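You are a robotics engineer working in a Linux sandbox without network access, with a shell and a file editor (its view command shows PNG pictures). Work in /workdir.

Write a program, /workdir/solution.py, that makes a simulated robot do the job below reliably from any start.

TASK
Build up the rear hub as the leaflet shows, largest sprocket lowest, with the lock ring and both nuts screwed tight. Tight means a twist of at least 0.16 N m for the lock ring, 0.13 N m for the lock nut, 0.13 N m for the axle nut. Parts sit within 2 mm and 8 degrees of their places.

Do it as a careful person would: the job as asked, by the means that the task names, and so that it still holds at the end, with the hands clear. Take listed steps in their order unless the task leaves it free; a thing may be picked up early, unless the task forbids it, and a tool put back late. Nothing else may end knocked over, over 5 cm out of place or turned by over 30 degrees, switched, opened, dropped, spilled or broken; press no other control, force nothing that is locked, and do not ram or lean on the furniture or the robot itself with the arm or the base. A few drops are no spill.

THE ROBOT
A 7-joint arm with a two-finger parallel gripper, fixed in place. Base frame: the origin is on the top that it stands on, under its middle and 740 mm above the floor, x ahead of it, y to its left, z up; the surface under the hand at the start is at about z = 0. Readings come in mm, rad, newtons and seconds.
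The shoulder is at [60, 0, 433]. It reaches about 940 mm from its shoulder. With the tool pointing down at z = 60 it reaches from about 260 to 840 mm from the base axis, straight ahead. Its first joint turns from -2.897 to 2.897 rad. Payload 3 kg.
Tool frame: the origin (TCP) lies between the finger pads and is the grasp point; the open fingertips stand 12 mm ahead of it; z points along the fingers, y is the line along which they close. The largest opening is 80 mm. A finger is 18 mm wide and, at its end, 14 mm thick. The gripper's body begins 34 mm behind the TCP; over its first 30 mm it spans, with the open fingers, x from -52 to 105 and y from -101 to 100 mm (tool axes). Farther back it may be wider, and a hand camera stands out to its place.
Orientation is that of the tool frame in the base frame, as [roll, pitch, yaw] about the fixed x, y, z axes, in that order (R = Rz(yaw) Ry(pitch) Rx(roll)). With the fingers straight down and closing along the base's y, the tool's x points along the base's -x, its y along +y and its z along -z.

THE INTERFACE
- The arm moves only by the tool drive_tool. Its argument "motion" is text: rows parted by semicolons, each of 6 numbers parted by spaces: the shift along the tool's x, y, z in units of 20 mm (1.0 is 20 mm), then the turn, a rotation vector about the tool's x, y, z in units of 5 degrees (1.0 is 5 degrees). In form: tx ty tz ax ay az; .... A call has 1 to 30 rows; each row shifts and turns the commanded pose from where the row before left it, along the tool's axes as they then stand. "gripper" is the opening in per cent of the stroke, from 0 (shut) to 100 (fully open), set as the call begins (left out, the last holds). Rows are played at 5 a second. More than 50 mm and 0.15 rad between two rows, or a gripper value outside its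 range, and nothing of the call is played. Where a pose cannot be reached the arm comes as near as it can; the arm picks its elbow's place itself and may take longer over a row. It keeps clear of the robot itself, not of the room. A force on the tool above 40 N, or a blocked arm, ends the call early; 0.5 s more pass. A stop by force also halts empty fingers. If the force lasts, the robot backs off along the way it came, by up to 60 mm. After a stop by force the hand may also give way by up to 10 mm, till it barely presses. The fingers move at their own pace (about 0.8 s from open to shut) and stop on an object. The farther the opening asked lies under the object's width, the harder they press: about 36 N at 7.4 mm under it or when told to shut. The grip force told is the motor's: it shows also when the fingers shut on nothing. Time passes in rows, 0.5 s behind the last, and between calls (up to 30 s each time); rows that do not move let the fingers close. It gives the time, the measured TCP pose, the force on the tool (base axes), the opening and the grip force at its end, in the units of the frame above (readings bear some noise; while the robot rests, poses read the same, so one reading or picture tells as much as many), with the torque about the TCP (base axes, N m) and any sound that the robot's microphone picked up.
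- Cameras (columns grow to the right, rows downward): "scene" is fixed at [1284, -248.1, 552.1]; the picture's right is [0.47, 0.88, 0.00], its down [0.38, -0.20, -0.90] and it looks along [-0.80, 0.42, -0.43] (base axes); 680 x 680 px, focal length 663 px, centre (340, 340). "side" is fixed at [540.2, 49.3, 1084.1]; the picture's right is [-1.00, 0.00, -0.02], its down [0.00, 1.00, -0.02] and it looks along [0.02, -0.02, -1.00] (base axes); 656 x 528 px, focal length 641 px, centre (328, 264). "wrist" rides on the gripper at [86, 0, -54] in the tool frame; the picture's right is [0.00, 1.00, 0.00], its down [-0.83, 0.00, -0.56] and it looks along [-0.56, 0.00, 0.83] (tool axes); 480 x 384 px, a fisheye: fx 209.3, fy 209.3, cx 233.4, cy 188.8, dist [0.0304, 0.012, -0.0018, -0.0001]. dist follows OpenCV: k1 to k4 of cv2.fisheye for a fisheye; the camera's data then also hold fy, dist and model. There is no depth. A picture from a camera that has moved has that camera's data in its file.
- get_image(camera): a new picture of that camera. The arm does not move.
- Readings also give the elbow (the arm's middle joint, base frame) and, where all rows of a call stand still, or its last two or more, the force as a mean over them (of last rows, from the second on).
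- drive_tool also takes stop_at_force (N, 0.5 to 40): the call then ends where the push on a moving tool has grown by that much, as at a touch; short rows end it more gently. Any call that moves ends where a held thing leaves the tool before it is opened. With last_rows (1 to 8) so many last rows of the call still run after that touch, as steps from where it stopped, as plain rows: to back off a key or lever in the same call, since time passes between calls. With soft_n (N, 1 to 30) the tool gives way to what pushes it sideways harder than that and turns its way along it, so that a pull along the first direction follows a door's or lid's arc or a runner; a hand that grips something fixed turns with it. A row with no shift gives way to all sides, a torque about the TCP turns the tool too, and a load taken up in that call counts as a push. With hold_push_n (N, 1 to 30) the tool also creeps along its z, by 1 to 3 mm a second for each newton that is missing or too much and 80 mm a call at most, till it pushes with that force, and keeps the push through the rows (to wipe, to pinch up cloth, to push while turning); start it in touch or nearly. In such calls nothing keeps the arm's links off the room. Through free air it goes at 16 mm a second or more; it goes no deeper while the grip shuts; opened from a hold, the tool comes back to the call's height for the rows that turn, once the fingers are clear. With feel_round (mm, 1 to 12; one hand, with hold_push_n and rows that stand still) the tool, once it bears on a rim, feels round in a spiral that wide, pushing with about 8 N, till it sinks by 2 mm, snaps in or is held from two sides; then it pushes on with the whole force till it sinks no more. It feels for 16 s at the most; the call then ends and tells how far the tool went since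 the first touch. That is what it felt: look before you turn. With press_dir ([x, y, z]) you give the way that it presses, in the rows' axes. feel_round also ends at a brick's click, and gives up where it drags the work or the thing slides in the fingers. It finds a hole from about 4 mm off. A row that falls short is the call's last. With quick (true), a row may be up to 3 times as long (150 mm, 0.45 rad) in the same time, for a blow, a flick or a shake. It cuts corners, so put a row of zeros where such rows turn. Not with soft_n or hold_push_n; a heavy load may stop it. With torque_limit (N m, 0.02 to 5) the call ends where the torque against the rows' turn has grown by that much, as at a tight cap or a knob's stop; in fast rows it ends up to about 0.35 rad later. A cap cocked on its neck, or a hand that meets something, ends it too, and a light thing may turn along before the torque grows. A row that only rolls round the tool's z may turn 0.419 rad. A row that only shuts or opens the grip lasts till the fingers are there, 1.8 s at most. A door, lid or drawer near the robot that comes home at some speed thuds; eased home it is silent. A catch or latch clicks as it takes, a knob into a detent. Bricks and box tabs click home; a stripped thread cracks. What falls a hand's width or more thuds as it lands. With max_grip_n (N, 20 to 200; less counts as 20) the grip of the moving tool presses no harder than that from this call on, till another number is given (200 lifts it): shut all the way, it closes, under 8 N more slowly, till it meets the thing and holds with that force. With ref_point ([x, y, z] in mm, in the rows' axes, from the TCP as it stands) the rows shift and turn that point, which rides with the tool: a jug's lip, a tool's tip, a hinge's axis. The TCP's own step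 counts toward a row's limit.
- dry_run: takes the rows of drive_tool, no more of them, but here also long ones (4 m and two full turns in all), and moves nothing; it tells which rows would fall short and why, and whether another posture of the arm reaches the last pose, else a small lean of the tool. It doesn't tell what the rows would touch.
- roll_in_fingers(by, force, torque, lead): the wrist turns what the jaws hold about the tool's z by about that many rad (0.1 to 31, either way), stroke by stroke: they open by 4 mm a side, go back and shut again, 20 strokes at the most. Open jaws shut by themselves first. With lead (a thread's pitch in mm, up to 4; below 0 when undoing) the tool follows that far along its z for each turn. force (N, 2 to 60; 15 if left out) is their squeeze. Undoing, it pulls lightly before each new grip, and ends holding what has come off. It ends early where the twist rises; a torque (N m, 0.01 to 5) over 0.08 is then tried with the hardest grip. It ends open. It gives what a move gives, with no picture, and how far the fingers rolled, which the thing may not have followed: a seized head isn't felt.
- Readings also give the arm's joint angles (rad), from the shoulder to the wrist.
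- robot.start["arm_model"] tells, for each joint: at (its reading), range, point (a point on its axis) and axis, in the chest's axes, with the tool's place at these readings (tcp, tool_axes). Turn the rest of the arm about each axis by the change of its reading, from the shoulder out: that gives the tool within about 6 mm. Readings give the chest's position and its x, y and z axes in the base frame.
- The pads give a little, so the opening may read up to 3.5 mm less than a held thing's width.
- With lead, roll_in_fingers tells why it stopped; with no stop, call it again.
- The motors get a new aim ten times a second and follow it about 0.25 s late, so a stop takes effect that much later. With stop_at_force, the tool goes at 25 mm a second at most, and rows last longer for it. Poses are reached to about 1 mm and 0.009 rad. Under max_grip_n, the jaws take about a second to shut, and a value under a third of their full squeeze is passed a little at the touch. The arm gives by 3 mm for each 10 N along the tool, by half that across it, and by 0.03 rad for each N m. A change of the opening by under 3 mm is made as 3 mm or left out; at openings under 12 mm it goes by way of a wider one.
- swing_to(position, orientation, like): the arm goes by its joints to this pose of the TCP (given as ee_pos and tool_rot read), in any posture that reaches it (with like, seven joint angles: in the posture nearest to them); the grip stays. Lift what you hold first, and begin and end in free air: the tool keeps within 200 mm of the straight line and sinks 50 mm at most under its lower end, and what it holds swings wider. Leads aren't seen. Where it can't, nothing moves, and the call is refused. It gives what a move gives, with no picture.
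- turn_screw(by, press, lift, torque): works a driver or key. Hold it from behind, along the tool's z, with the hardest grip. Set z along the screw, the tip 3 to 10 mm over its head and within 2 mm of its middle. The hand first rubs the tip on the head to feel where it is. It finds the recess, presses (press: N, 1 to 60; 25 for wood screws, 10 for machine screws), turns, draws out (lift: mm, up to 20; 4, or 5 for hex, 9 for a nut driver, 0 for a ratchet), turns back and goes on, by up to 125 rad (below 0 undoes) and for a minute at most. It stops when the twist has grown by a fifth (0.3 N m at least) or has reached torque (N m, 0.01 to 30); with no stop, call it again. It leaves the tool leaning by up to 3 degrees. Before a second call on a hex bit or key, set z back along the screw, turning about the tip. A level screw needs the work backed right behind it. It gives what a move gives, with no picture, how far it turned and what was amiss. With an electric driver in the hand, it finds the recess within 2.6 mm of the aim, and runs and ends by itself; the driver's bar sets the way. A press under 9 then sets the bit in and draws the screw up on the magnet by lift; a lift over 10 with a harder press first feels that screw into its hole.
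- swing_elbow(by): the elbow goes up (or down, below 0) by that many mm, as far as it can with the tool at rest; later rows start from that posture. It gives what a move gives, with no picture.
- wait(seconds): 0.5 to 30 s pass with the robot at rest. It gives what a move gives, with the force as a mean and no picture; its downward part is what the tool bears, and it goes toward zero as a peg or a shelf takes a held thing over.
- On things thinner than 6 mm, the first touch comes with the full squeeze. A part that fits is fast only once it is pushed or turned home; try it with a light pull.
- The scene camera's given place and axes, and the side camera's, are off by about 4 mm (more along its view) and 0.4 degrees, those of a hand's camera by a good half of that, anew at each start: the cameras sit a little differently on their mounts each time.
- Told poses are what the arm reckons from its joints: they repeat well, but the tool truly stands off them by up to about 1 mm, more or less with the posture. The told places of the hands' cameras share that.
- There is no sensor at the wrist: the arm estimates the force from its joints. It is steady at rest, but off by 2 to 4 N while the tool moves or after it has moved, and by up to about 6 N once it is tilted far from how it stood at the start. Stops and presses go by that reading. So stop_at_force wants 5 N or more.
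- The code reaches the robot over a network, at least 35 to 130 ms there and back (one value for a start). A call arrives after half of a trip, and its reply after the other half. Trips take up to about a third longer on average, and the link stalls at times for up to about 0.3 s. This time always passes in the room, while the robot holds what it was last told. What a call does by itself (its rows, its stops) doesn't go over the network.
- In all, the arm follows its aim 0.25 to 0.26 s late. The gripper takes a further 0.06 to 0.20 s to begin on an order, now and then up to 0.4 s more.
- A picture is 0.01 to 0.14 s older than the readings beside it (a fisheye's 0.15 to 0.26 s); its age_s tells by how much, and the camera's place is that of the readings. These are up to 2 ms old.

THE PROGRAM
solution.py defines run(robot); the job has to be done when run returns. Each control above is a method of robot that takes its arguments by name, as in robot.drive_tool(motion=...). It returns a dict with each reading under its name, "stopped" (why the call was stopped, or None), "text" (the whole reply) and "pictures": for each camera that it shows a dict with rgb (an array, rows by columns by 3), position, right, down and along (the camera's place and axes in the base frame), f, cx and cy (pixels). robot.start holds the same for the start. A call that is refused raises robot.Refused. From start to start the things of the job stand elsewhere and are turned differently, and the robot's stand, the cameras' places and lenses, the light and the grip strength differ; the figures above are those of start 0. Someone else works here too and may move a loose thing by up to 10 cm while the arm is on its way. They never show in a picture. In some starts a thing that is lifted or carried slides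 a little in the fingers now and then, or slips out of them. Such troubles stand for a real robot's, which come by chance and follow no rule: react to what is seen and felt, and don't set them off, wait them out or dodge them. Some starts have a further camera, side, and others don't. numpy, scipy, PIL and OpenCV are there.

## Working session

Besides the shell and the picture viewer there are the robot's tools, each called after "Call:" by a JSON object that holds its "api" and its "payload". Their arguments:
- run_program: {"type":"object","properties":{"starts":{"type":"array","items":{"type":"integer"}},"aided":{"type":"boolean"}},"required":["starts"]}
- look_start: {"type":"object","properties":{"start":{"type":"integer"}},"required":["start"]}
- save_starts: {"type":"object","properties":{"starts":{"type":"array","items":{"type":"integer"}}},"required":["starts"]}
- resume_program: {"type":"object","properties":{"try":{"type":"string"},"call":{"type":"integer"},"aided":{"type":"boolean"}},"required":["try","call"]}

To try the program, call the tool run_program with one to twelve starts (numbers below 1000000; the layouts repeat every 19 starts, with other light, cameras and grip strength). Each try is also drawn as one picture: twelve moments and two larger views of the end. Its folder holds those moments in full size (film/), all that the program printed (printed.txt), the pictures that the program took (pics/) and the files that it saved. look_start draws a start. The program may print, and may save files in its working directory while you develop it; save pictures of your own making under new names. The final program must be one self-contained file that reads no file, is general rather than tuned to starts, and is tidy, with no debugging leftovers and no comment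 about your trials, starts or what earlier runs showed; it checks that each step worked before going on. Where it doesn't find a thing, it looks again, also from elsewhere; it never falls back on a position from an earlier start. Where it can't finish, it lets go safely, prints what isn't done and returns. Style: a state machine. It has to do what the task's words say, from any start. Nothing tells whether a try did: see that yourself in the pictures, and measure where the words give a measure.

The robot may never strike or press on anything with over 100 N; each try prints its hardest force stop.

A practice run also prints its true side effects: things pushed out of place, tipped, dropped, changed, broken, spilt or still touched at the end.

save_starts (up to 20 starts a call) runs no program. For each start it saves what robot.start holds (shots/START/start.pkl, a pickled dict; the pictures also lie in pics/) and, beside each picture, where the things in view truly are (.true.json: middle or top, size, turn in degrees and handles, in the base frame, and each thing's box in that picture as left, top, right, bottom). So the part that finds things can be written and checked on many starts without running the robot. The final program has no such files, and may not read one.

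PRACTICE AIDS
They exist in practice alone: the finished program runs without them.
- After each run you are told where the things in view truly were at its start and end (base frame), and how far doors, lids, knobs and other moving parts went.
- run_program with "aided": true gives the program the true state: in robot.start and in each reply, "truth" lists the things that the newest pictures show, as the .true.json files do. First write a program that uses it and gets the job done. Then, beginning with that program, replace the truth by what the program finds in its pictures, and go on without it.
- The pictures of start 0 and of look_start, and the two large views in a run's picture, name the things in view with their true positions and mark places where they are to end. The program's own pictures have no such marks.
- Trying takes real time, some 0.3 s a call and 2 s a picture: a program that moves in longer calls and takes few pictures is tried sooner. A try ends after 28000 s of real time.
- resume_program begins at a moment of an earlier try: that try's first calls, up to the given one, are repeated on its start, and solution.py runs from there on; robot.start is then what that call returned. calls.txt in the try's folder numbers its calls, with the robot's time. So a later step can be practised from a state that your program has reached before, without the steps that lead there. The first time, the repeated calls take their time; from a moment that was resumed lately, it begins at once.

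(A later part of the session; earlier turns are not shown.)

```bash
cd /workdir && cat src/25_parts.py src/27_find.py src/50_grips.py
```

```text
# ---------------------------------------------------------------- the kit

BOARD_TOP, RIM, COLLAR, TIP = 8.8, 160.4, 168.5, 210.2
SPLINE, THREAD_PITCH, TABLE_EDGE = 40.0, 1.0, -230
STANDING = turn(EX, 90) @ turn(EZ, 5)
SMALL_SPOTS, SPACER_SPOTS = {'gold': 20, 'black': 14, 'grey': 9}, {'red': 20}


def rectangle(x, y):
    return [(-x, -y), (x, -y), (x, y), (-x, y)]


def repeated(count, angles, radii):
    """An outline made of the same few polar points, count times round."""
    around = (np.arange(count)[:, None] * 360.0 / count + angles).ravel()
    return heading(around) * np.tile(radii, count)[:, None]


def ring_shape(bore, *outside):
    """A turned ring: its bore and the (radius, height) points of its outside, from the bottom up."""
    low, high = outside[0][1], outside[-1][1]
    solids = [tube(min(a[0], b[0]), a[1], b[1], bore) for a, b in zip(outside, outside[1:]) if b[1] > a[1]]
    middle = (bore, (low + high) / 2)
    return Shape(*solids).lathe(middle, (bore, low), *outside, (bore, high), middle)


def nut_shape(height):
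    shape = Shape(tube(8.5, -height / 2, height / 2, 5.2))
    return shape.prism(circle(9.85, 0, 6), -height / 2, height / 2, True).prism(circle(5.3)[::-1], -height / 2, height / 2)


def sprocket_shape(teeth):
    pitch = 6.35 / np.sin(np.pi / teeth)
    phase = np.array([-0.4, -0.3, -0.2, -0.12, -0.04, 0.04, 0.12, 0.2, 0.3, 0.4, 0.5])
    rise = np.interp(np.abs(phase), [0.04, 0.12, 0.2, 0.3, 0.4, 0.5], [2.0, 0.9, -0.9, -2.8, -3.7, -3.9])
    shape = Shape().prism(repeated(teeth, phase * 360 / teeth, pitch + rise), -0.9, 0.9)
    shape.prism(repeated(9, [9, 9, 20, 31, 31, 40], [16.4, 17.6, 17.6, 17.6, 16.4, 16.4])[::-1], -0.9, 0.9)
    if teeth > 18:
        shape.holes(9, pitch - 13.9, 4.8, -0.9, 0.9, 20)
    elif teeth == 18:
        shape.holes(9, 25.1, 2.7, -0.9, 0.9, 20)
    return shape, pitch + 1.6


def hub_shape():
    shape = Shape(box((-55, -42, 9), (55, 42, 36)), box((-25.5, -15, 36), (25.5, 15, 52)), tube(13, 52, 120),
                  tube(28.5, 68.5, 71), tube(28.5, 119, 121), tube(22, 121, 126.5), tube(16.2, 126, RIM, 15.1),
                  tube(15.1, 126, 152), tube(8.4, 152, COLLAR), tube(4.7, COLLAR, TIP))
    shape.prism(rectangle(54.6, 41.5), 9.5, 35.7, True).prism(rectangle(25.5, 15), 37, 52, True)
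    shape.lathe((0, 70.4), (28.4, 70.4), (28.4, 70.6), (0, 70.6)).holes(18, 25, 1.1, 70.9, 71)
    shape.lathe((0, 120.3), (28.4, 120.3), (28.4, 120.5), (0, 120.5)).holes(18, 25, 1.1, 120.7, 120.8)
    shape.lathe((16.1, RIM - 1), (16.1, RIM), (15.1, RIM), (15.1, 155)).lathe((17.1, 130), (17.1, 158))
    shape.lathe((8.4, 153), (8.4, COLLAR), (0, COLLAR)).lathe((4.6, COLLAR + 1), (4.6, TIP - 2))
    return shape.lathe((4.0, TIP - 1), (4.0, TIP - 0.3), (0, TIP - 0.3))


class Part:
    """One part of the kit: its seat is the height of its origin on the finished hub."""

    def __init__(self, name, kind, shape, radius, seat, home=None, below=0.9, above=None, **facts):
        self.name, self.kind, self.shape, self.radius, self.seat, self.home = name, kind, shape, radius, seat, home
        self.below, self.above = below, below if above is None else above
        self.solids = shape.solids or [tube(radius, -self.below, self.above, 16.4)]
        self.teeth, self.look, self.twist, self.reach, self.soft = map(facts.get, ('teeth', 'look', 'twist', 'reach', 'soft'))
        self.disc, self.small = kind in ('plate', 'cog'), kind in ('ring', 'nut')
        self.spins = np.arange(-3, 4) * 180 / self.teeth if self.teeth else (-10, 0, 10) if self.disc else (0,)
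        self.pose, self.phase, self.tight = None, 0.0, False
        self.trust, self.shade = 0.0, 0.0


def kit():
    """The parts in the leaflet's order; home is the pose of a part's holder on the board."""
    guard = Shape().prism(circle(62, 0, 120), -1, 1).prism(circle(17.6, 0, 60)[::-1], -1, 1).holes(12, 44, 5.4, -1, 1)
    parts = [Part('spoke guard', 'plate', guard, 62, 128.0, pose((-175, 95, 71), STANDING), 1.0)]
    slots = ((28, -205, 45), (24, -140, -2), (21, -225, -42), (18, -130, -78), (16, -225, -110), (14, -130, -145), (12, -215, -160))
    for i, (teeth, x, y) in enumerate(slots):
        shape, radius = sprocket_shape(teeth)
        parts.append(Part('%d tooth sprocket' % teeth, 'plate' if radius > 39 else 'cog', shape, radius, 129.9 + 4.95 * i,
                          pose((x, y, 9 + radius), STANDING), teeth=teeth))
        if i < 6:
            parts.append(Part('spacer %d' % (i + 1), 'spacer', ring_shape(17.7, (20.4, -1.5), (20.4, 1.5)), 20.5,
                              132.4 + 4.95 * i, pose((110 + 75 * (i % 3), 78 - 75 * (i // 3), 26.5)), 1.5, look='red'))
    lock_ring = ring_shape(11.6, (14.7, -8.5), (14.7, -3.1), (19.8, -3.1), (19.8, 3.1))
    seal = ring_shape(5.3, (13.9, -2.4), (13.9, 2.4), (9.9, 5.3))
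    return parts + [
        Part('lock ring', 'ring', lock_ring, 19.8, 164.2, None, 8.5, 3.1, look='gold', twist=0.16, reach=1.5),
        Part('dust seal', 'ring', seal, 13.9, 170.9, None, 2.4, 5.3, look='black', reach=0.5, soft=True),
        Part('axle sleeve', 'ring', ring_shape(5.5, (8.35, -5.5), (8.35, 5.5)), 8.35, 182.0, None, 5.5, look='grey', reach=2.5),
        Part('lock nut', 'nut', nut_shape(8), 8.5, 191.4, None, 4.0, look='grey', twist=0.13, reach=2.0),
        Part('washer', 'ring', ring_shape(5.4, (10.9, -1), (10.9, 1)), 10.9, 196.5, pose((185, -140, 19.5)), 1.0, look='grey', reach=3.0),
        Part('axle nut', 'nut', nut_shape(8), 8.5, 201.5, None, 4.0, look='grey', twist=0.13, reach=2.0)]


def leaflet_shape():
    return Shape().prism(np.add(rectangle(211, 149), (0, 154)), -0.1, 0.1)


def leaflet_pose(x):
    """The leaflet leans behind the board; x are its shifts, its turn and its lean from the middle of their ranges."""
    return pose((243 + x[0], 160 + x[1], 0), turn(EZ, 2 + x[2]) @ turn(EX, 59.5 + x[3]))


def ground(points):
    """The height of the board or the table under points of the board's frame."""
    return BOARD_TOP * (np.abs(points[..., :2] - (0, -30)) < (300, 150)).all(-1)


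def holders(parts):
    """The posts and slotted blocks on the board, in its frame."""
    solids = []
    for part in parts:
        if part.home is not None:
            foot = pose(part.home[:3, 3] * (1, 1, 0))
            if part.kind == 'spacer':
                solids += [box((-8, -19, 0), (8, 19, 25)).placed(foot), tube(17, 20, 27).placed(foot)]
            elif part.kind == 'ring':
                solids.append(tube(7, 0, 18.5).placed(foot))
            else:
                half = max(26, 0.62 * part.radius)
                solids += [box((-half, y, 0), (half, y + 5.5, 25)).placed(foot) for y in (-7, 1.5)]
    return solids


# ---------------------------------------------------------------- finding things

def nudge(x):
    """A small change of pose: shifts in mm, then turns in degrees, about x, y and z."""
    return pose(x[:3], rotmat(np.radians(x[3:6])))


def on_ground(T):
    """The poses near T, by shifts and a turn about the upright."""
    return lambda x: T @ pose(x[:3], turn(EZ, x[3]))


def tints(rgb):
    """How much redder than green, and how much greener than blue, each pixel is (-1 to 1)."""
    r, g, b = np.moveaxis(np.asarray(rgb, np.float32) + 6, -1, 0)
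    return (r - g) / (r + g), (g - b) / (g + b)


def top_view(picture, points):
    """The picture's colours at a grid of points, and where it shows them."""
    pixels = picture.project(points)
    shown = picture.holds(pixels) & ((points - picture.eye) @ picture.T[:3, 2] > 0)
    return picture.sample(picture.rgb, np.where(shown[..., None], pixels, 0)), shown


def disc_filter(image, radius, hole=0.0):
    span = np.arange(-int(radius) - 1, int(radius) + 2)
    r = np.hypot(*np.meshgrid(span, span))
    kernel = np.clip(radius - r + 0.5, 0, 1) * (np.clip(r - hole + 0.5, 0, 1) if hole else 1)
    return cv2.filter2D(image.astype(np.float32), -1, (kernel / kernel.sum()).astype(np.float32))


def find_board(picture, parts):
    """(score, pose) of the board, from the six red spacers and the hub's blue block."""
    cell = 3.0
    grid = np.stack(np.meshgrid(np.arange(-500, 1100, cell), np.arange(-1000, 1000, cell), [27.0]), -1)[:, :, 0]
    rgb, shown = top_view(picture, grid)
    rg, gb = tints(rgb)
    red = np.clip(rg - gb, -0.1, 0.35) * shown
    ring = disc_filter(red, 22 / cell, 16 / cell) - np.maximum(disc_filter(red, 11 / cell), disc_filter(red, 36 / cell, 29 / cell))
    ring = ndimage.maximum_filter(np.clip(ring / 0.15, 0, 1), 3)
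    blue = disc_filter(np.clip((-rg - 2 * gb) / 0.15, 0, 1) * (gb < 0.02) * shown, 45 / cell)
    spots = np.array([part.home[:3, 3] for part in parts if part.kind == 'spacer'])
    rows, columns = np.nonzero(blue > 0.1)
    best = (0.0, None)
    for yaw in np.arange(0, 360, 1.5) if len(rows) else ():
        steps = np.round(spots @ turn(EZ, yaw).T / cell).astype(int)
        score = 3 * blue[rows, columns] + sum(ring[(rows + dy) % len(ring), (columns + dx) % ring.shape[1]] for dx, dy, _ in steps)
        i = score.argmax()
        if score[i] > best[0]:
            best = (score[i], pose(grid[rows[i], columns[i]] * (1, 1, 0), turn(EZ, yaw)))
    return best


def spot_maps(picture, grid, radii):
    """For each look, how much the picture shows such a thing at each point of a millimetre grid."""
    rgb, shown = top_view(picture, grid)
    rgb = cv2.GaussianBlur(rgb, (0, 0), 0.8)
    around = cv2.medianBlur(rgb, 61)
    redder, greener = np.subtract(tints(rgb), tints(around))
    lighter = np.log((rgb.sum(2) + 20.0) / (around.sum(2) + 20.0))
    greyer = np.hypot(*tints(around)) - np.hypot(*tints(rgb))
    evidence = {
        'gold': np.maximum((greener - 0.04) / 0.12, (lighter - 0.2) / 0.25),
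        'red': (redder - greener - 0.05) / 0.15,
        'black': -lighter / 0.7 - 0.15 + np.clip(greyer / 0.25, -0.5, 0.4),
        'grey': np.maximum(lighter / 0.6, -lighter / 1.5) + greyer / 0.12 - 0.15}
    maps = {}
    for look, radius in radii.items():
        image = np.clip(evidence[look], 0, 1)
        maps[look] = disc_filter(image, radius, (0.8 if look == 'red' else 0.55) * radius) - 1.5 * disc_filter(image, 1.25 * radius + 9, 1.25 * radius + 3)
    return maps, np.clip(unit(picture.eye - grid)[..., 2] - 0.6, 0, 1) * shown


def find_spots(pictures, blockers, board, radii):
    """(score, look, point) of the small things that the pictures show on the bench, the clearest first."""
    flat = np.stack(np.meshgrid(np.arange(-440.0, 480), np.arange(TABLE_EDGE, 220.0), [0.0]), -1)[:, :, 0]
    grid = apply(board, flat + EZ * (ndimage.uniform_filter(ground(flat), 21) + 7)[..., None])
    views = [spot_maps(picture, grid, radii) for picture in pictures]
    spots = []
    for look, radius in radii.items():
        best = np.max([maps[look] * (weight > 0) for maps, weight in views], 0)
        peaks = (best == ndimage.maximum_filter(best, int(1.5 * radius))) & (best > 0.2)
        points = grid[peaks]
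        scores = np.array([ndimage.maximum_filter(maps[look], 7)[peaks] for maps, _ in views])
        weights = np.array([weight[peaks] * ~hidden(points, picture.eye, solids, 1.0)
                            for (_, weight), picture, solids in zip(views, pictures, blockers)])
        means = (scores * weights).sum(0) / (weights.sum(0) + 0.03)
        spots += [(score, look, point) for score, point in zip(means, points) if score > 0.15]
    return sorted(spots, key=lambda spot: -spot[0])


def side_shade(pictures, T):
    """How light a nut's flats look beside the ground round it."""
    shades = []
    for picture in pictures:
        side = apply(T, circle(8.4, 0, 48))
        facing = np.argsort(((side - T[:3, 3]) * (side - picture.eye)).sum(1))[:16]
        flats, around = (np.median(picture.sample(picture.rgb, picture.project(points)[None]).mean(2))
                         for points in (side[facing], T[:3, 3] + circle(22, -3, 48)))
        shades.append(flats / max(around, 1))
    return float(np.mean(shades))


class DiscFinder:
    """Looks for poses in which a disc's face is of one colour, and its bore and surroundings of another."""

    def __init__(self, part, pictures, blockers):
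        self.part, self.pictures, self.images = part, pictures, []
        radii = (max(part.radius - 8, 19.2), 19.2, part.radius + 2.5, 13.5)
        self.points = np.vstack([circle(radius, 0, 14) @ turn(EZ, 13 * i).T for i, radius in enumerate(radii)])
        for picture, solids in zip(pictures, blockers):
            rgb = cv2.GaussianBlur(picture.rgb, (0, 0), 0.7)
            redder, greener = tints(rgb)
            rows, columns = np.mgrid[:rgb.shape[0]:2, :rgb.shape[1]:2]
            pixels = np.c_[columns.ravel(), rows.ravel()]
            shown = picture.holds(pixels) & ~hidden(picture.at_height(pixels, 30), picture.eye, solids, 1.0)
            shown = cv2.resize(shown.reshape(rows.shape).astype(np.float32), rgb.shape[1::-1])
            self.images.append(np.dstack([np.log(rgb.sum(2) + 20.0) / 0.3, redder / 0.045, greener / 0.06, shown]).astype(np.float32))

    def rate(self, centres, normals):
        x = unit(np.cross(normals, (0.6, 0.8, 0.0)))
        points = centres[:, None] + self.points[:, :1] * x[:, None] + self.points[:, 1:2] * np.cross(normals, x)[:, None]
        total, weight = 0.0, 0.5
        for picture, image in zip(self.pictures, self.images):
            pixels = picture.project(points).astype(np.float32)
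            samples = cv2.remap(image, pixels, None, cv2.INTER_LINEAR).reshape(len(points), 2, -1, 4)
            colours, shown = samples[..., :3], samples[..., 3]
            mean = (colours[:, 0] * shown[:, 0, :, None]).sum(1) / (shown[:, 0].sum(1)[:, None] + 1e-3)
            unlike = 1 - np.exp(-0.5 * ((colours - mean[:, None, None]) ** 2).sum(3))
            face, around = ((unlike * shown).sum(2) / (shown.sum(2) + 1e-3)).T
            share = shown.mean(2).prod(1) * np.abs((unit(picture.eye - centres) * normals).sum(1))
            total, weight = total + share * (around - face), weight + share
        return total / weight

    def search(self, centres, normals, count=5):
        """The best poses that these many guesses lead to."""
        scores = np.concatenate([self.rate(centres[i:i + 10000], normals[i:i + 10000]) for i in range(0, len(centres), 10000)])
        for keep, size in ((600, 7), (400, 5), (250, 4), (150, 3), (100, 2), (60, 1.5), (60, 1), (60, 0.7)):
            best = np.argsort(-scores)[:keep]
            noise = RNG.normal(0, size, (2, keep, 6000 // keep, 3))
            noise[:, :, 0] = 0
            centres, normals = centres[best, None] + noise[0], unit(normals[best, None] + noise[1] / self.part.radius)
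            scores = self.rate(centres.reshape(-1, 3), normals.reshape(-1, 3)).reshape(keep, -1)
            fittest = np.arange(keep), scores.argmax(1)
            centres, normals, scores = centres[fittest], normals[fittest], scores[fittest]
        poses = []
        for i in np.argsort(-scores):
            if all(np.linalg.norm(centres[i] - T[:3, 3]) > 6 or abs(normals[i] @ T[:3, 2]) < 0.98 for T in poses):
                poses.append(pose(centres[i], axes(normals[i])))
        return poses[:count]


def fallen_guesses(part, board, near, count=60000):
    """Centres and normals of poses in which a disc may have come to rest: many near a point, some in its slot."""
    tilts = np.radians(RNG.uniform(0, 1, count) ** 1.7 * 90)[:, None]
    normals = heading(RNG.uniform(0, 360, count)) * np.sin(tilts) + EZ * np.cos(tilts)
    centres = apply(inverse(board), near) + RNG.normal(0, 1, (count, 3)) * RNG.choice([35, 80, 200], (count, 1))
    centres[:, 2] = ground(centres) + 1 + part.radius * np.sin(tilts[:, 0]) + 17 * RNG.uniform(0, 1, count) ** 2
    scatter = RNG.normal(0, 1, (2, count // 20, 3))
    centres[::20] = part.home[:3, 3] + scatter[0] * (15, 4, 4)
    normals[::20] = unit(part.home[:3, 2] + 0.08 * scatter[1])
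    return apply(board, centres), normals @ board[:3, :3].T


def slid_guesses(tool, held, count=30000):
    """Centres and normals of poses into which a part may have slid and tipped between the pads."""
    tips = Rotation.from_rotvec(np.radians(RNG.normal(0, (3, 22, 3), (count, 3))))
    return apply(tool, held[:3, 3] + RNG.normal(0, (8, 1.5, 8), (count, 3))), tips.apply(held[:3, 2]) @ tool[:3, :3].T


# ---------------------------------------------------------------- grips, as poses of the tool in a part's frame

def face_grip(part, around, flip):
    """The pads pinch a plate's two faces near its rim."""
    out, depth = heading(around), np.clip(part.radius - 30, 14, 18)
    return pose(out * (part.radius - depth + 12), np.column_stack([np.cross(out, flip * EZ), flip * EZ, -out]))


def rim_grip(around, lean, reach):
    """The pads close across a diameter; the hand leans from the axis towards `around`, camera uppermost,
    and the fingertips reach this far under the part's origin."""
    out, s, c = heading(around), np.sin(np.radians(lean)), np.cos(np.radians(lean))
    R = axes(-c * EZ - s * out, s * EZ - c * out)
    slant = max(abs(s), 1e-6)
    wide, long = min(18, reach / slant), min(17, reach / c)
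    x = (wide + (reach - long * c) / slant) / 2 - 9
    z = 12 - (long + (reach - wide * slant) / c) / 2
    return pose(-R @ (x * np.sign(s), 0, z), R)


def edge_grip(part, towards, side, lean, reach):
    """One pad stands in a thin part's bore and the other on its rim."""
    return pose(heading(towards) * (part.radius + 15.3) / 2) @ rim_grip(towards + side, lean, reach)


def diameter_grip(part, towards, side, lean, reach):
    return rim_grip(towards + side, lean, reach)


def valleys(part):
    """The directions in which a pad lies firmly on a thin part's rim."""
    return (np.arange(part.teeth or 24) + 0.5) * 360 / (part.teeth or 24)


def bearing(v):
    return float(np.degrees(np.arctan2(v[1], v[0])))


def load_balls(part, held):
    """Balls in the tool frame that fill a held part."""
    size = max(part.below, part.above) + 3
    points = np.vstack([circle(r, 0, int(r) + 4) for r in np.arange(part.radius - 2, 4, -14)])
    return np.c_[apply(held, points), np.full(len(points), size)]


def upright_grips(part):
    """The fingers point down a small part's axis, on a nut's flats."""
    return [pose((0, 0, 12 - part.reach), turn(EZ, yaw) @ DOWN) for yaw in range(0, 360, 60 if part.kind == 'nut' else 15)]


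def slanted_grips(part):
    """Grips across a small part as it lies, with the hand leaning this way and that."""
    R = part.pose[:3, :3]
    arounds = np.arange(0, 360, 10 if part.kind == 'nut' else 20)
    if abs(R[2, 2]) < 0.995:
        level = bearing(R[2, :2]) + np.array([90, 270])
        arounds = np.r_[level, arounds[np.abs(heading(arounds) @ R[2]) < 0.15]]
    grips = []
    for y, lean, aside in itertools.product(heading(arounds), range(-48, 49, 8), (0, -3.5, 3.5, -7, 7)):
        z = turn(y, lean) @ unit(np.cross(y, np.cross(y, R[2])))
        frame = np.column_stack([np.cross(y, z), y, z])
        grips.append(pose(frame @ (aside, 0, -12), frame))
    return grips


def off_flats(part, grip):
    """How far a nut is gripped from across its flats (0) towards across its corners (1)."""
    return abs(bearing(grip[:3, 1]) % 60 - 30) / 30 if part.kind == 'nut' else 0.0


def pad_overlap(part, grip):
    """How many millimetres of a small part's side lie between the pads."""
    half = min(part.below, part.above)
    x, _, z = apply(inverse(grip), np.linspace(-half, half, 21)[:, None] * EZ).T
    return 2 * half * np.mean((np.abs(x) < 7.5) & (z < 11) & (z > -4))


def standing_pose(part, grip, balls):
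    """(cost, tool pose) that sets a gripped part on its base, over the origin of a flat top."""
    out = []
    flips = [np.eye(3)] + [turn(grip[:3, 1], 180)] * (part.below == part.above)
    for flip, tip in itertools.product(flips, (0, -10, 10, -20, 20, -30, 30)):
        P = pose(R=turn(grip[:3, 1], tip) @ flip)
        hand = (apply(P @ grip, balls[:, :3])[:, 2] - balls[:, 3]).min()
        low = apply(P, part.shape.sharp[::3, 0])[:, 2].min()
        height = max(0.3 - low, 1.0 - hand)
        out.append(((height + low) / 3 + abs(tip) / 25, shifted(P @ grip, height * EZ)))
    return min(out, key=lambda option: option[0])
```

```bash
cd /workdir && cat src/10_math.py src/20_camera.py src/22_fit.py; cat dev/t31.py | head -70; cat dev/log.py; cat dev/flow.py; nproc; free -g
```

```text
import functools
import itertools

import cv2
import numpy as np
from scipy import ndimage, optimize
from scipy.spatial.transform import Rotation

EX, EY, EZ = np.eye(3)
RNG = np.random.default_rng(1)


class Trouble(Exception):
    """A step did not work; the state machine decides what follows."""


# ---------------------------------------------------------------- geometry

def unit(v):
    v = np.asarray(v, float)
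    return v / np.maximum(np.linalg.norm(v, axis=-1, keepdims=True), 1e-12)


def turn(axis, degrees):
    return Rotation.from_rotvec(unit(axis) * np.radians(degrees)).as_matrix()


def rotvec(R):
    return Rotation.from_matrix(R).as_rotvec()


def rotmat(v):
    return Rotation.from_rotvec(v).as_matrix()


DOWN = np.diag([-1.0, 1.0, -1.0])


def heading(degrees):
    a = np.radians(degrees)
    return np.stack([np.cos(a), np.sin(a), 0 * a], -1)


def angle_between(a, b):
    return float(np.degrees(np.arccos(np.clip(unit(a) @ unit(b), -1, 1))))


def axes(z, x=None):
    """A rotation with the given z axis and its x axis as near to x as can be."""
    z = unit(z)
    if x is None:
        x = EX if abs(z[0]) < 0.9 else EY
    x = unit(x - z * (z @ x))
    return np.column_stack([x, np.cross(z, x), z])


def pose(p=(0, 0, 0), R=None):
    T = np.eye(4)
    T[:3, 3] = p
    if R is not None:
        T[:3, :3] = R
    return T


def inverse(T):
    return pose(-T[:3, :3].T @ T[:3, 3], T[:3, :3].T)


def apply(T, points):
    return np.asarray(points, float) @ T[:3, :3].T + T[:3, 3]


def shifted(T, by):
    return pose(T[:3, 3] + by, T[:3, :3])


def turned(T, axis, degrees):
    return T @ pose(R=turn(axis, degrees))


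def between(A, B, share):
    """The pose that lies this share of the way from A to B."""
    spin = rotvec(A[:3, :3].T @ B[:3, :3])
    return pose(A[:3, 3] + share * (B[:3, 3] - A[:3, 3]), A[:3, :3] @ rotmat(spin * share))


def gap(A, B):
    """Distance (mm) and angle (rad) between two poses."""
    return (float(np.linalg.norm(A[:3, 3] - B[:3, 3])),
            float(np.linalg.norm(rotvec(A[:3, :3].T @ B[:3, :3]))))


def circle(radius, z=0.0, count=36):
    return heading(np.arange(count) * 360.0 / count) * radius + EZ * z



# ---------------------------------------------------------------- pictures

OPPONENTS = np.array([[0.33, 0.5, -0.25], [0.33, 0, 0.5], [0.33, -0.5, -0.25]], np.float32)


def camera_pose(data):
    u, _, vt = np.linalg.svd(np.column_stack([data['right'], data['down'], data['along']]))
    return pose(data['position'], u @ vt)


class Picture:
    """A camera picture with its lens and its pose in the base frame."""

    def __init__(self, data, T=None):
        self.rgb = np.asarray(data['rgb'], np.uint8)
        self.T = camera_pose(data) if T is None else T
        self.f = np.array([data['f'], data.get('fy') or data['f']], float)
        self.centre = np.array([data['cx'], data['cy']], float)
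        self.dist = list(data['dist']) if data.get('model') == 'fisheye' else None
        self.tool = None

    @property
    def eye(self):
        return self.T[:3, 3]

    def _bend(self, angle):
        return angle * np.polyval(self.dist[::-1] + [1], angle ** 2)

    def project(self, points):
        X = (np.asarray(points, float) - self.eye) @ self.T[:3, :3]
        if self.dist is None:
            return X[..., :2] / np.maximum(X[..., 2:], 1e-3) * self.f + self.centre
        r = np.linalg.norm(X[..., :2], axis=-1, keepdims=True) + 1e-9
        return X[..., :2] / r * self._bend(np.minimum(np.arctan2(r, X[..., 2:]), 1.6)) * self.f + self.centre

    def rays(self, pixels):
        xy = (np.asarray(pixels, float) - self.centre) / self.f
        r = np.linalg.norm(xy, axis=-1, keepdims=True) + 1e-9
        if self.dist is None:
            angle = np.arctan(r)
        else:
            table = np.linspace(0, 1.6, 400)
            angle = np.interp(r, self._bend(table), table)
        return np.concatenate([xy / r * np.sin(angle), np.cos(angle)], -1) @ self.T[:3, :3].T

    def at_height(self, pixels, z):
        rays = self.rays(pixels)
        return self.eye + rays * (z - self.eye[2]) / np.minimum(rays[..., 2:], -1e-3)

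    def holds(self, pixels, border=4):
        """Whether the pixels lie within the picture and, for a fisheye, within its circle."""
        inside = ((pixels > border) & (pixels < np.array(self.rgb.shape[1::-1]) - border)).all(-1)
        if self.dist is None:
            return inside
        return inside & (np.linalg.norm((pixels - self.centre) / self.f, axis=-1) < 1.12)

    def sample(self, image, pixels):
        maps = np.asarray(pixels, np.float32)
        return cv2.remap(image, maps[..., 0], maps[..., 1], cv2.INTER_CUBIC, borderMode=cv2.BORDER_REPLICATE)

    def gradients(self):
        """Colour gradients along the columns and rows, in units of the picture's grain."""
        image = cv2.GaussianBlur(self.rgb.astype(np.float32), (0, 0), 0.7) @ OPPONENTS
        both = [cv2.Scharr(image, -1, 1, 0), cv2.Scharr(image, -1, 0, 1)]
        lit = self.rgb.max(2) > 12
        grain = np.percentile(np.hypot(*both)[lit], 35, axis=0) if lit.any() else np.ones(3)
        return [g / np.maximum(grain, 0.35 * grain[0] + 1e-3).astype(np.float32) for g in both]

    def edges_across(self, pixels, normals, reach):
        """Offsets and strengths (0 to 1) of the clearest edges along each normal."""
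        keep = 3 + reach // 3
        if not len(pixels):
            return np.zeros((0, keep)), np.zeros((0, keep))
        steps = np.arange(-reach - 0.5, reach + 0.6, 0.5)
        line = pixels[:, None] + normals[:, None] * steps[:, None]
        gx, gy = (self.sample(g, line) for g in self.gradients)
        nx, ny = normals[:, 0, None, None], normals[:, 1, None, None]
        across, along = ((gx * nx + gy * ny) ** 2).sum(2), ((gy * nx - gx * ny) ** 2).sum(2)
        size = np.sqrt(across)
        before, middle, after = size[:, :-2], size[:, 1:-1], size[:, 2:]
        peak = (middle > before) & (middle >= after)
        offsets = steps[1:-1] + 0.25 * (before - after) / np.minimum(before - 2 * middle + after, -1e-6) * peak
        strength = (across / (across + 4 * along + 14))[:, 1:-1] * peak
        best = np.argsort(-strength, 1)[:, :keep]
        return np.take_along_axis(offsets, best, 1), np.take_along_axis(strength, best, 1)


# ---------------------------------------------------------------- shapes and their edges in pictures

class Solid:
    """A box (three half sizes) or a tube (radius, half height and bore)."""

    def __init__(self, T, half, bore=0.0):
        self.T, self.half, self.bore = T, np.array(half, float), bore
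        self.back = inverse(T)

    def placed(self, T):
        return Solid(T @ self.T, self.half, self.bore)

    def distance(self, points):
        local = np.abs(points @ self.back[:3, :3].T.astype(points.dtype) + self.back[:3, 3].astype(points.dtype))
        if len(self.half) == 2:
            local = np.column_stack([np.hypot(local[:, 0], local[:, 1]), local[:, 2]])
        out = local - self.half.astype(points.dtype)
        outside = np.maximum(out, 0)
        return np.sqrt(np.einsum('ij,ij->i', outside, outside)) + np.minimum(out.max(1), 0)

    def hides(self, points, eye, margin=0.0):
        """Whether the solid, grown by the margin, lies between each point and the eye."""
        a = apply(self.back, points)
        d = apply(self.back, eye) - a + 1e-9
        half = self.half + margin
        slabs = slice(2, 3) if len(half) == 2 else slice(0, 3)
        size = half[-1] if len(half) == 2 else half
        t = np.stack([(-size - a[:, slabs]) / d[:, slabs], (size - a[:, slabs]) / d[:, slabs]])
        low, high = np.maximum(t.min(0).max(1), 0), np.minimum(t.max(0).min(1), 1)
        if len(half) == 3:
            return low < high
        a, d = a[:, :2], d[:, :2]
        nearest = np.clip(-(a * d).sum(1) / (d * d).sum(1), low, high)
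        radius = [np.linalg.norm(a + d * s[:, None], axis=1) for s in (nearest, low, high)]
        return (low < high) & (radius[0] < half[0]) & (np.maximum(radius[1], radius[2]) > self.bore - margin)


def tube(radius, low, high, bore=0.0):
    return Solid(pose((0, 0, (low + high) / 2)), (radius, (high - low) / 2), bore)


def box(low, high):
    return Solid(pose(np.add(low, high) / 2), np.subtract(high, low) / 2)


def hidden(points, eye, solids, margin=0.0):
    out = np.zeros(len(points), bool)
    for solid in solids:
        out |= solid.hides(points, eye, margin)
    return out


class Shape:
    """The sharp edges and round walls of a thing, and the solids that fill it."""
    SPACING = 0.7

    def __init__(self, *solids):
        self.solids = list(solids)
        self.sharp = np.zeros((0, 4, 3))
        self.walls = []

    def _add(self, points, along, face, other_face):
        self.sharp = np.concatenate([self.sharp, np.stack(np.broadcast_arrays(points, along, face, other_face), 1)])

    def lathe(self, *profile):
        """A turned surface: (radius, height) points, with the material to the left of the way."""
        profile = np.array(profile, float)
        normals = unit(np.diff(profile, axis=0) @ [[0, -1], [1, 0]])
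        for (r, z), before, after in zip(profile[1:], normals, normals[1:]):
            out = circle(1, 0, int(2 * np.pi * r / self.SPACING))
            self._add(out * r + EZ * z, np.cross(EZ, out), out * before[0] + EZ * before[1], out * after[0] + EZ * after[1])
        self.walls += [(a, b, n) for a, b, n in zip(profile, profile[1:], normals) if n[0] > 0.5]
        return self

    def prism(self, outline, low, high, corners=False):
        """Upright walls on an outline, which runs anticlockwise round the material."""
        start = np.c_[np.asarray(outline, float)[:, :2], np.zeros(len(outline))]
        step = np.roll(start, -1, 0) - start
        length = np.linalg.norm(step, axis=1)
        ends = np.cumsum(length)
        s = np.arange(self.SPACING / 2, ends[-1], self.SPACING)
        i = np.searchsorted(ends, s)
        along = unit(step)
        out = np.cross(along, EZ)
        points = start[i] + along[i] * (s - ends[i] + length[i])[:, None]
        self._add(points + EZ * high, along[i], out[i], EZ)
        self._add(points + EZ * low, along[i], out[i], -EZ)
        if corners:
            heights = np.arange(low + self.SPACING, high, self.SPACING)[:, None] * EZ
            for corner, face, other_face in zip(start, out, np.roll(out, 1, 0)):
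                self._add(corner + heights, EZ, face, other_face)
        return self

    def holes(self, count, ring, radius, low, high, first=0.0):
        for centre in circle(ring, 0, count) @ turn(EZ, first).T:
            self.prism(centre + circle(radius, 0, 24)[::-1], low, high)
        return self

    def edges(self, eye):
        """Points and directions of the edges that face the eye, and which of them are outlines."""
        points, along = self.sharp[:, 0], self.sharp[:, 1]
        facing = (np.einsum('nfk,nk->nf', self.sharp[:, 2:], eye - points) > 0).sum(1)
        parts = [(points[facing > 0], along[facing > 0], facing[facing > 0] == 1)]
        far, bearing = np.hypot(*eye[:2]) + 1e-9, np.degrees(np.arctan2(eye[1], eye[0]))
        for a, b, n in self.walls:
            cosine = (n[0] * a[0] - n[1] * (eye[2] - a[1])) / (n[0] * far)
            share = np.arange(self.SPACING, np.linalg.norm(b - a), self.SPACING)[:, None] / np.linalg.norm(b - a)
            for side in (-1, 1) if abs(cosine) < 1 else ():
                out = heading(bearing + side * np.degrees(np.arccos(cosine)))
                p, q = out * a[0] + EZ * a[1], out * b[0] + EZ * b[1]
                parts.append((p + share * (q - p), np.tile(unit(q - p), (len(share), 1)), np.ones(len(share), bool)))
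        points, along, outline = (np.concatenate(column) for column in zip(*parts))
        seen = ~hidden(points, eye, self.solids, -0.4)
        return points[seen], along[seen], outline[seen]


def picture_hand(picture):
    """The solids of the hand that a wrist picture shows."""
    solids = [box((-24, -104, -80), (24, 104, -33))]
    for side in (-1, 1):
        for x, y0, y1, z0, z1 in ((9.5, 0, 15, -6, 12.5), (11, 3, 21, -14, -4), (11, 8, 28, -34, -12)):
            y = sorted((side * (picture.opening / 2 + y0), side * (picture.opening / 2 + y1)))
            solids.append(box((-x, y[0], z0), (x, y[1], z1)))
    return [solid.placed(picture.tool) for solid in solids]


class Sight:
    """A shape in a picture; place(x) is its pose for the parameters x."""

    def __init__(self, picture, shape, place, blockers=()):
        self.picture, self.shape, self.place = picture, shape, place
        self.blockers = list(blockers) + picture_hand(picture)

    def samples(self, x, most):
        """Visible edge points (shape frame), their pixels and the edges' normals there."""
        T, picture = self.place(x), self.picture
        points, along, outline = self.shape.edges(apply(np.linalg.inv(T), picture.eye))
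        world = apply(T, points)
        pixels = picture.project(world)
        along = picture.project(apply(T, points + along * Shape.SPACING)) - pixels
        length = np.linalg.norm(along, axis=1) * picture.holds(pixels)
        pitch = max(1.5, length.sum() / most)
        keep = np.flatnonzero(np.diff(np.cumsum(length) // pitch, prepend=0) > 0)
        keep = keep[~hidden(world[keep], picture.eye, self.blockers, 0.8)]
        return points[keep], pixels[keep], unit(along[keep]) @ [[0, 1], [-1, 0]], outline[keep]

    def measure(self, x, spread, reach, most):
        """How each edge point moves with the parameters, and the edges found across it."""
        points, pixels, normals, outline = self.samples(x, most)
        moves = [self.picture.project(apply(self.place(x + 0.01 * step), points)) - pixels for step in np.diag(spread)]
        slope = np.einsum('pnk,nk->np', moves, normals) / 0.01
        offsets, strength = self.picture.edges_across(pixels, normals, reach)
        return slope, offsets, strength, np.where(outline, 1.0, 0.6)


class Fit:
    """The parameters at which the sights' edges lie best on the pictures' edges.

    x are the parameters, error their uncertainty, score the share of the edges that was found and
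    support the number of edge points that was found."""

    def __init__(self, sights, spread, x=None, search=1500, rounds=3, most=700):
        self.sights, self.spread, self.most = sights, np.array(spread, float), most
        self.prior = np.zeros(len(spread)) if x is None else np.array(x, float)
        self.x = self.prior.copy()
        self.score, self.support, self.error = 0.0, 0.0, self.spread
        if search:
            self._search(search)
        for width in (1.3, 0.9, 0.7, 0.7)[-rounds - 1:]:
            found = self._measure(4)
            if len(found[0]) < 8:
                return
            self.x = self.x + self._climb(found, np.zeros(len(spread)), [width] * 4) * self.spread
        slope, offsets, strength, weight = self._measure(3)
        near = (strength * np.exp(-0.5 * (offsets / 0.7) ** 2)).max(1) * weight
        self.support, self.score = near.sum(), near.sum() / max(weight.sum(), 8)
        self.error = self.spread * np.sqrt(np.diag(np.linalg.inv(self._normal_matrix(slope, near))))

    def _measure(self, reach):
        found = [sight.measure(self.x, self.spread, reach, self.most) for sight in self.sights]
        return [np.concatenate(column) for column in zip(*found)]

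    def _normal_matrix(self, slope, weight):
        return slope.T @ (slope * weight[:, None]) + np.eye(len(self.x))

    def _climb(self, found, step, widths):
        slope, offsets, strength, weight = found
        rows = np.arange(len(slope))
        for width in widths:
            near = strength * np.exp(-0.5 * ((offsets - (slope @ step)[:, None]) / width) ** 2)
            best = near.argmax(1)
            w = near[rows, best] * weight
            pull = slope.T @ (w * offsets[rows, best]) - (self.x - self.prior) / self.spread
            step = np.linalg.solve(self._normal_matrix(slope, w), pull)
        return step

    def _search(self, count):
        slope = self._measure(2)[0]
        if len(slope) < 8:
            return
        swing = np.percentile(np.linalg.norm(slope, axis=1), 80)
        found = self._measure(int(np.clip(2.5 * swing + 2, 4, 24)))
        slope, offsets, strength, weight = (column[::1 + len(slope) // 300] for column in found)

        def merit(steps, width):
            misses = (offsets - (steps @ slope.T)[..., None]).astype(np.float32) / width
            return (strength * np.maximum(1 - misses * misses / 4, 0)).max(2) @ weight / weight.sum() - 0.004 * (steps ** 2).sum(1)

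        steps = RNG.normal(0, 1, (count, len(self.x))) * RNG.uniform(0, 1, (count, 1)) ** 0.3
        width = float(np.clip(swing / 4, 0.9, 1.8))
        steps = steps[np.argsort(-merit(steps, width))[:12]]
        steps = np.array([self._climb(found, step, np.linspace(width, 0.8, 6)) for step in steps])
        self.x = self.x + steps[np.argmax(merit(steps, 0.7))] * self.spread
exec(open('/workdir/dev/t14.py').read().split("if __name__")[0])
import re
def at_state(r,call):
    s=pickle.load(open(f'/workdir/runs/{r}/state_{call:04d}.pkl','rb'))
    class R: start=cam.start(int(r.split('start')[1])%19)
    j=Job(R); by={p.name:p for p in j.parts}; a=j.arm
    j.__dict__.update({k:s[k] for k in ('leaflet','width','setbacks','last','misfits') if k in s}); j.set_board(s['board']); j.hub=s['hub']; j.held=s['held']; j.part=by.get(s['part']); j.stack=[by[n] for n in s['stack']]
    for n,(T,ph) in s['parts'].items(): by[n].pose=T; by[n].phase=ph
    a.mount=s['mount']; a.aim=a.T=s['aim']; a.load=s['load']; a.level=s['level']; a.q=s.get('q',a.q); j.furnish(); return j
def pics_before(r,call,k=2):
    out=[]
    for l in open(f'/workdir/runs/{r}/log.txt'):
        m=re.search(r' c(\d+) +pic (\d+) wrist',l)
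        if m and int(m.group(1))<=call: out.append(int(m.group(2)))
    return [snap(r,n) for n in out[-k:]]
if __name__=='__main__':
    ims=[]
    for r,c in (('018_start38',380),('018_start44',172),('018_start53',138),('018_start50',138)):
        j=at_state(r,c); P=j.part.pose
        if P is None: continue
        print(r,j.part.name,P[:3,3],apply(inverse(j.board),P[:3,3]),'axis',P[:3,2],'dist',np.linalg.norm(P[:3,3]-j.arm.kin.shoulder),j.arm.kin.shoulder)
        ims+=[zoom(p,P[:3,3],60,2.5,None,.6) for p in pics_before(r,c)]
    show(ims,4)


# ================================================================ dev layer
import time,pickle,os,traceback
np.set_printoptions(precision=2, suppress=True, linewidth=220)
_log=open('log.txt','w') if os.getcwd()!='/workdir' else None
_J={'n':0,'job':None,'fits':0}
def _fmt(t):
    if isinstance(t,Fit): return 'x%s err%s score %.2f sup %.0f'%(t.x,t.error,t.score,t.support)
    if isinstance(t,(float,np.floating)): return '%.2f'%t
    return str(t)
def note(*things):
    j=_J['job']; extra=''
    for t in things:
        if isinstance(t,Fit) and t.sights:
            _J['fits']+=1; extra=' #%d'%_J['fits']
            pickle.dump([(getattr(s.picture,'n',None),s.samples(t.x,1200)[1:3]) for s in t.sights],open('fit_%04d.pkl'%_J['fits'],'wb'))
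    print('%6.1f c%d'%(j.arm.reply['t'],_J.get('calls',0)),*[_fmt(t) for t in things],extra,file=_log,flush=True)
_look=Arm.look
def _logged_look(self,camera='wrist'):
    p=_look(self,camera); _J['n']+=1; p.n=_J['n']; j=_J['job']
    d=dict(p.__dict__); d.update(truth=self.seen.get('truth'),q=self.q,hub=j.hub,board=j.board,held=j.held,part=j.part and j.part.name,stack=[(x.name,getattr(x,'phase',0)) for x in j.stack],poses={x.name:x.pose for x in j.parts})
    pickle.dump(d,open('snap_%d.pkl'%p.n,'wb'))
    msg=''
    if j.part is not None and j.hub is not None and self.seen.get('truth'):
        guess=(self.T@j.held) if j.held is not None else j.part.pose
        key='spacer' if j.part.kind=='spacer' else j.part.name.split()[-1]
        c=[t for t in self.seen['truth'] if t['name'].endswith(key) and abs(t['size'][0]-2*j.part.radius)<3]
        if c and guess is None: guess=j.hub@pose((0,0,j.part.seat))
        if c:
            t=min(c,key=lambda t:np.linalg.norm(t['centre']-guess[:3,3]))
            msg='TRUE-guess %s z %d yaw %.0f (guess %.1f) tilt %d'%(t['centre']-guess[:3,3],t['centre'][2],t['yaw'],bearing(guess[:3,0]),t['tilt'])
    if camera=='wrist':
        C=camera_pose(self.seen['pictures'][camera]); b=C[:3,3]-apply(self.T,(85.62,0,-54.45)); b0=_J.setdefault('b0',b)
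        msg+=' db %s'%(b-b0)
    note('  pic',p.n,camera,msg); return p
Arm.look=_logged_look
_drive=Arm.drive
def _checked_drive(self,*poses,**k):
    j=_J['job']
    if poses and j is not None and j.board is not None:
        way=[between(a,b,s) for a,b in zip((self.aim,)+poses,poses) for s in (0.33,0.66,1)]
        skip=('lost disc',)+((j.part.name,) if j.part else ())
        c=self.room.hand_clearance(way,hand_balls(self.opening),skip).min()
        if c<-3: note('CLASH',float(c),[n for n in self.room.things if n not in skip and self.room.things[n] and self.room.hand_clearance(way,hand_balls(self.opening),[m for m in self.room.things if m!=n]).min()<-3])
    return _drive(self,*poses,**k)
Arm.drive=_checked_drive
class _Counting:
    def __init__(s,r): s._r=r; s.start=r.start; s.Refused=r.Refused
    def __getattr__(s,n):
        f=getattr(s._r,n)
        def g(**k):
            try: d=f(**k)
            except s._r.Refused as e:
                note('REFUSED',n,str(e)[:400],'q',_J['job'].arm.q,'like',np.array(k.get('like',0))); raise
            _J['calls']=_J.get('calls',0)+1
            if n!='get_image':
                snd=[l for l in d['text'].split('\n') if 'sound' in l or 'hear' in l or 'microphone' in l]
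                if d['stopped'] or snd or n in ('roll_in_fingers',): note('   ',n,(d['stopped'] or '')[:150],snd,d['text'].split('\n')[0][:300] if n=='roll_in_fingers' else '')
            return d
        return g
def _wrap(name):
    f=getattr(Job,name)
    def g(self,*a,**k):
        if j_limit(self): raise RuntimeError('limit')
        note('==',name,self.part.name if self.part else '','real %.0f cpu %.0f'%(time.time()-_J['t0'],time.process_time()))
        pickle.dump(_state(self),open('state_%04d.pkl'%_J.get('calls',0),'wb'))
        return f(self,*a,**k)
    g.__name__=name; setattr(Job,name,g)
def _state(j):
    a=j.arm
    return dict(leaflet=j.leaflet,width=j.width,setbacks=j.setbacks,last=j.last,misfits=j.misfits,board=j.board,hub=j.hub,held=j.held,part=j.part and j.part.name,stack=[p.name for p in j.stack],parts={p.name:(p.pose,getattr(p,'phase',0)) for p in j.parts},mount=a.mount,q=a.q,aim=a.aim,load=a.load,level=a.level)
for _n in STATES_TO_LOG: _wrap(_n)
_finish=Job.finish
def _dev_finish(j):
    note('== finish',j.part.name if j.part else '','real %.0f'%(time.time()-_J['t0'])); _finish(j)
    try:
        if j.hub is not None:
            if len(j.stack)<len(j.parts): j.arm.view(apply(j.board,(-100,-60,0)),apply(j.board,[(-100,-100,380)]))
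            else: top=apply(j.hub,(0,0,165)); j.arm.view(top,[top+150*heading(a)+60*EZ for a in (180,120,240,90,270)])
    except Exception: pass
    j.arm.look('scene')
Job.finish=_dev_finish
def _go_on(j,state,until=None):
    "run the machine from this state; until(j) ends it"
    nxt=Job.next_part
    if until: Job.next_part=lambda s: None if until(s) else nxt(s)
    j.survey=state; j.run()
def run(robot):
    _J['t0']=time.time(); j=Job(_Counting(robot)); _J['job']=j
    try: j.run()
    except Exception:
        note(traceback.format_exc()); print(traceback.format_exc().split('\n')[-2])
        try: j.arm.look(); j.arm.look('scene')
        except Exception: pass
    print('stack',len(j.stack),'real %.0f'%(time.time()-_J['t0']))
def _restore(j,path):
    s=pickle.load(open(path,'rb')); by={p.name:p for p in j.parts}; a=j.arm
    if s['board'] is not None: j.set_board(s['board'])
    j.__dict__.update({k:s[k] for k in ('leaflet','width','setbacks','last','misfits') if k in s})
    j.hub=s['hub']; j.held=s['held']; j.part=by.get(s['part']); j.stack=[by[n] for n in s['stack']]
    for n,(T,ph) in s['parts'].items(): by[n].pose=T; by[n].phase=ph
    a.mount=s['mount']; a.aim=s['aim']; a.load=s['load']; a.level=s['level']
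    j.furnish()
def _experiment(f,path=None):
    def run(robot):
        _J['t0']=time.time()
        if path and 'arm_model' not in robot.start:
            st=pickle.load(open('/workdir/shots/%s/start.pkl'%(int(path.split('start')[1].split('/')[0])%19),'rb'))
            s=dict(st); s.update({k:v for k,v in robot.start.items() if k!='pictures'})
        else: s=robot.start
        c=_Counting(robot); c.start=s
        if 'wrist' not in s.get('pictures',{}): s['pictures']=pickle.load(open('/workdir/shots/0/start.pkl','rb'))['pictures']
        j=Job(c); _J['job']=j
        if path: _restore(j,path)
        try: f(j)
        except Exception:
            note(traceback.format_exc()); print(traceback.format_exc().split('\n')[-2])
    return run
def j_limit(j): return j.arm.reply['t']>_J.get('tmax',3600)
import re,sys,glob
short={'search_disc':'sd','take_fallen':'TF','stand_in_slot':'SLOT','stand_up':'UP','thread_plate':'tp','thread_ring':'tr','pinch_plate':'pp','take_cog':'tc','take_spacer':'ts','press_down':'pd','search':'s','scan':'scan','take_upright':'tu','take_slanted':'TS','screw_down':'sc','press_down_axle':'pda','slide_on':'on'}
for f in sorted(g for a in sys.argv[1:] for g in glob.glob('/workdir/runs/%s*/log.txt'%a)):
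    print('#',f.split('/')[3]); part=None; row=[]; ev=False
    def flush():
        if ev: print('  %s:'%part[:9],re.sub(r'(\bs )+','s ',' '.join(row)))
    for l in open(f):
        m=re.match(r' *\S+ c(\d+) == (\w+) (.*) real',l)
        if m:
            if m.group(3)!=part: flush(); part,row,ev=m.group(3),[],False
            if m.group(2) in short: row.append(short[m.group(2)])
        elif 'TROUBLE' in l:
            t=l.split('TROUBLE ')[1].strip(); c=l.split()[1]; ev=True
            row.append('DROP' if 'purpose' in t else '[%s %s]'%(c,'SLIP' if 'left the' in t else t.replace('the '+part,'').strip()[:28]))
        elif 'disc at' in l:
            m=re.search(r'disc at (\S+) \[(.*)\] tilt (\S+)',l); t=float(m.group(3)); row.append('(%s z%.0f t%.0f)'%(m.group(1),float(m.group(2).split()[2]),min(t,180-t)))
        elif ' touch ' in l: row.append('touch' if 'True' in l else '')
        elif 'Traceback' in l: row.append('CRASH'); ev=True
    flush()
2
               total        used        free      shared  buff/cache   available
Mem:               3           0           3           0           0           3
Swap:              0           0           0
```

```bash
cd /workdir && cp -r src dev/src_ctx9 && python dev/flow.py 030 | cut -c1-400; cat dev/t14.py | head -60
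```

```text
# 030_start112
  21 tooth : pp tp [c206 does not go on] SLOT sd (0.55 z53 t90) pp tp
  lock ring: s scan s tu TS UP tu [c571 SLIP] s scan s tu TS UP tu on sc
# 030_start113
  18 tooth : tc [c232 SLIP] sd (0.37 z47 t90) tc tr
  12 tooth : tc tr [c431 SLIP] sd (0.22 z33 t78) sd (0.19 z7 t24) sd (0.18 z7 t13) sd (0.19 z26 t11) sd (0.16 z24 t10) sd (0.17 z32 t49) sd (0.26 z36 t85) sd (0.19 z22 t3) sd (0.18 z27 t41) sd [c533 is nowhere to be seen] sd [c542 is nowhere to be seen] pd [c562 the hub is not where it was] [c569 is not on the hub] sd [c576 is nowhere to be seen] sd [c583 is nowhere to be seen] sd [c590 is nowhere
# 030_start114
# 030_start115
# 030_start116
  28 tooth : pp tp [c57 the arm was stopped: the arm] SLOT sd (0.45 z68 t88) pp tp
  spacer 1: ts [c112 the arm was stopped: the arm] TF  tr
# 030_start117
# 030_start118
  dust seal: tu TS [c518 the fingers have missed] s tu TS UP tu on
# 030_start122
  21 tooth : pp tp [c218 does not go on] SLOT sd (0.49 z54 t90) pp tp [c273 does not go on] SLOT sd (0.49 z54 t90) pp tp
  14 tooth : tc tr [c514 does not go on] tr
  12 tooth : tc tr [c603 does not go on] tr [c634 does not go on] SLOT sd (0.38 z35 t90) tc [c728 out of reach] sd (0.40 z36 t88) tc tr
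  lock ring: s scan s tu TS UP [c823 SLIP] s scan s scan s scan [c980 is nowhere to be seen] s scan [c991 is nowhere to be seen] s scan [c1003 is nowhere to be seen] s scan [c1012 is nowhere to be seen] s scan [c1024 is nowhere to be seen] s scan [c1033 is nowhere to be seen] s scan [c1045 is nowhere to be seen] s scan [c1054 is nowhere to be seen] s scan [c1066 is nowhere to be seen] s scan [c107
# 030_start124
# 030_start126
  18 tooth : tc [c250 SLIP] sd (0.34 z48 t90) sd (0.32 z47 t89) sd (0.35 z47 t90) sd (0.33 z47 t90) sd (0.52 z47 t89) tc tr
# 030_start127
  dust seal: tu [c534 is not in the hand] s scan s tu on
# 030_start129
  spacer 1: ts [c80 the arm was stopped: the arm] TF  tr
exec(open('/workdir/dev/d.py').read())
import cam
def note(*a): pass
def restore(r,p):
    class R: start=cam.start(int(r.split('start')[1])%19)
    j=Job(R); j.set_board(p.board); j.hub=p.hub; by={x.name:x for x in j.parts}
    for n,T in p.poses.items(): by[n].pose=T
    for n,ph in p.stack: by[n].phase=ph; j.stack.append(by[n])
    j.part=by.get(p.part); j.held=p.held; j.furnish(); return j
if __name__=='__main__':
  ims=[]
  for r in sorted(glob.glob('/workdir/runs/012_*')):
    r=os.path.basename(r)
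    for n in range(2,60):
        try: p=snap(r,n)
        except: break
        if p.dist is None and p.held is not None and 'spacer' not in p.part and p.part[:2] in('sp','28','24','21'):
            w=snap(r,n-1); j=restore(r,p); part=j.part; p.tool=w.tool
            P=w.tool@j.held; hub=j.hub
            right,down=p.T[:3,0],p.T[:3,1]
            def cam_(x): return pose(right*x[0]+down*x[1])
            s=[Sight(p,j.hub_shape,lambda x:cam_(x)@hub,j.blockers(p,'hub','board'))]
            s+=[Sight(p,q.shape,lambda x,q=q:cam_(x)@q.pose,j.blockers(p,q.name)) for q in j.stack if q.kind!='spacer']
            s+=[Sight(p,part.shape,lambda x:cam_(x)@P,j.blockers(p,part.name))]
            f0=Fit(s,(6,6),search=2000)
            s[-1]=Sight(p,part.shape,lambda x:cam_(x)@pose(w.tool[:3,0]*x[2]+w.tool[:3,2]*x[3]+EZ*x[5])@P@pose(R=turn(EZ,x[4])),j.blockers(p,part.name))
            f=Fit(s,(.7,.7,2,2,2 if part.teeth else .1,.3),x=np.r_[f0.x,0,0,0,0])
            print(r[4:],p.part[:2],f.x,f.error[2:5],'%.2f'%f.score,'view.z %.2f dist %.0f'%(unit((hub[:3,3]-p.eye)*(1,1,0))@w.tool[:3,2],np.linalg.norm(hub[:3,3]-p.eye)))
            if p.part[:2]=='24':
                pts=np.vstack([apply(q.place(f.x),q.samples(f.x,1500)[0]) for q in s]); ims+=[zoom(p,hub[:3,3]+130*EZ,60,2.5,None,.7),zoom(p,hub[:3,3]+130*EZ,60,2.5,pts,.7)]
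  show(ims[::2]+ims[1::2],5)
```

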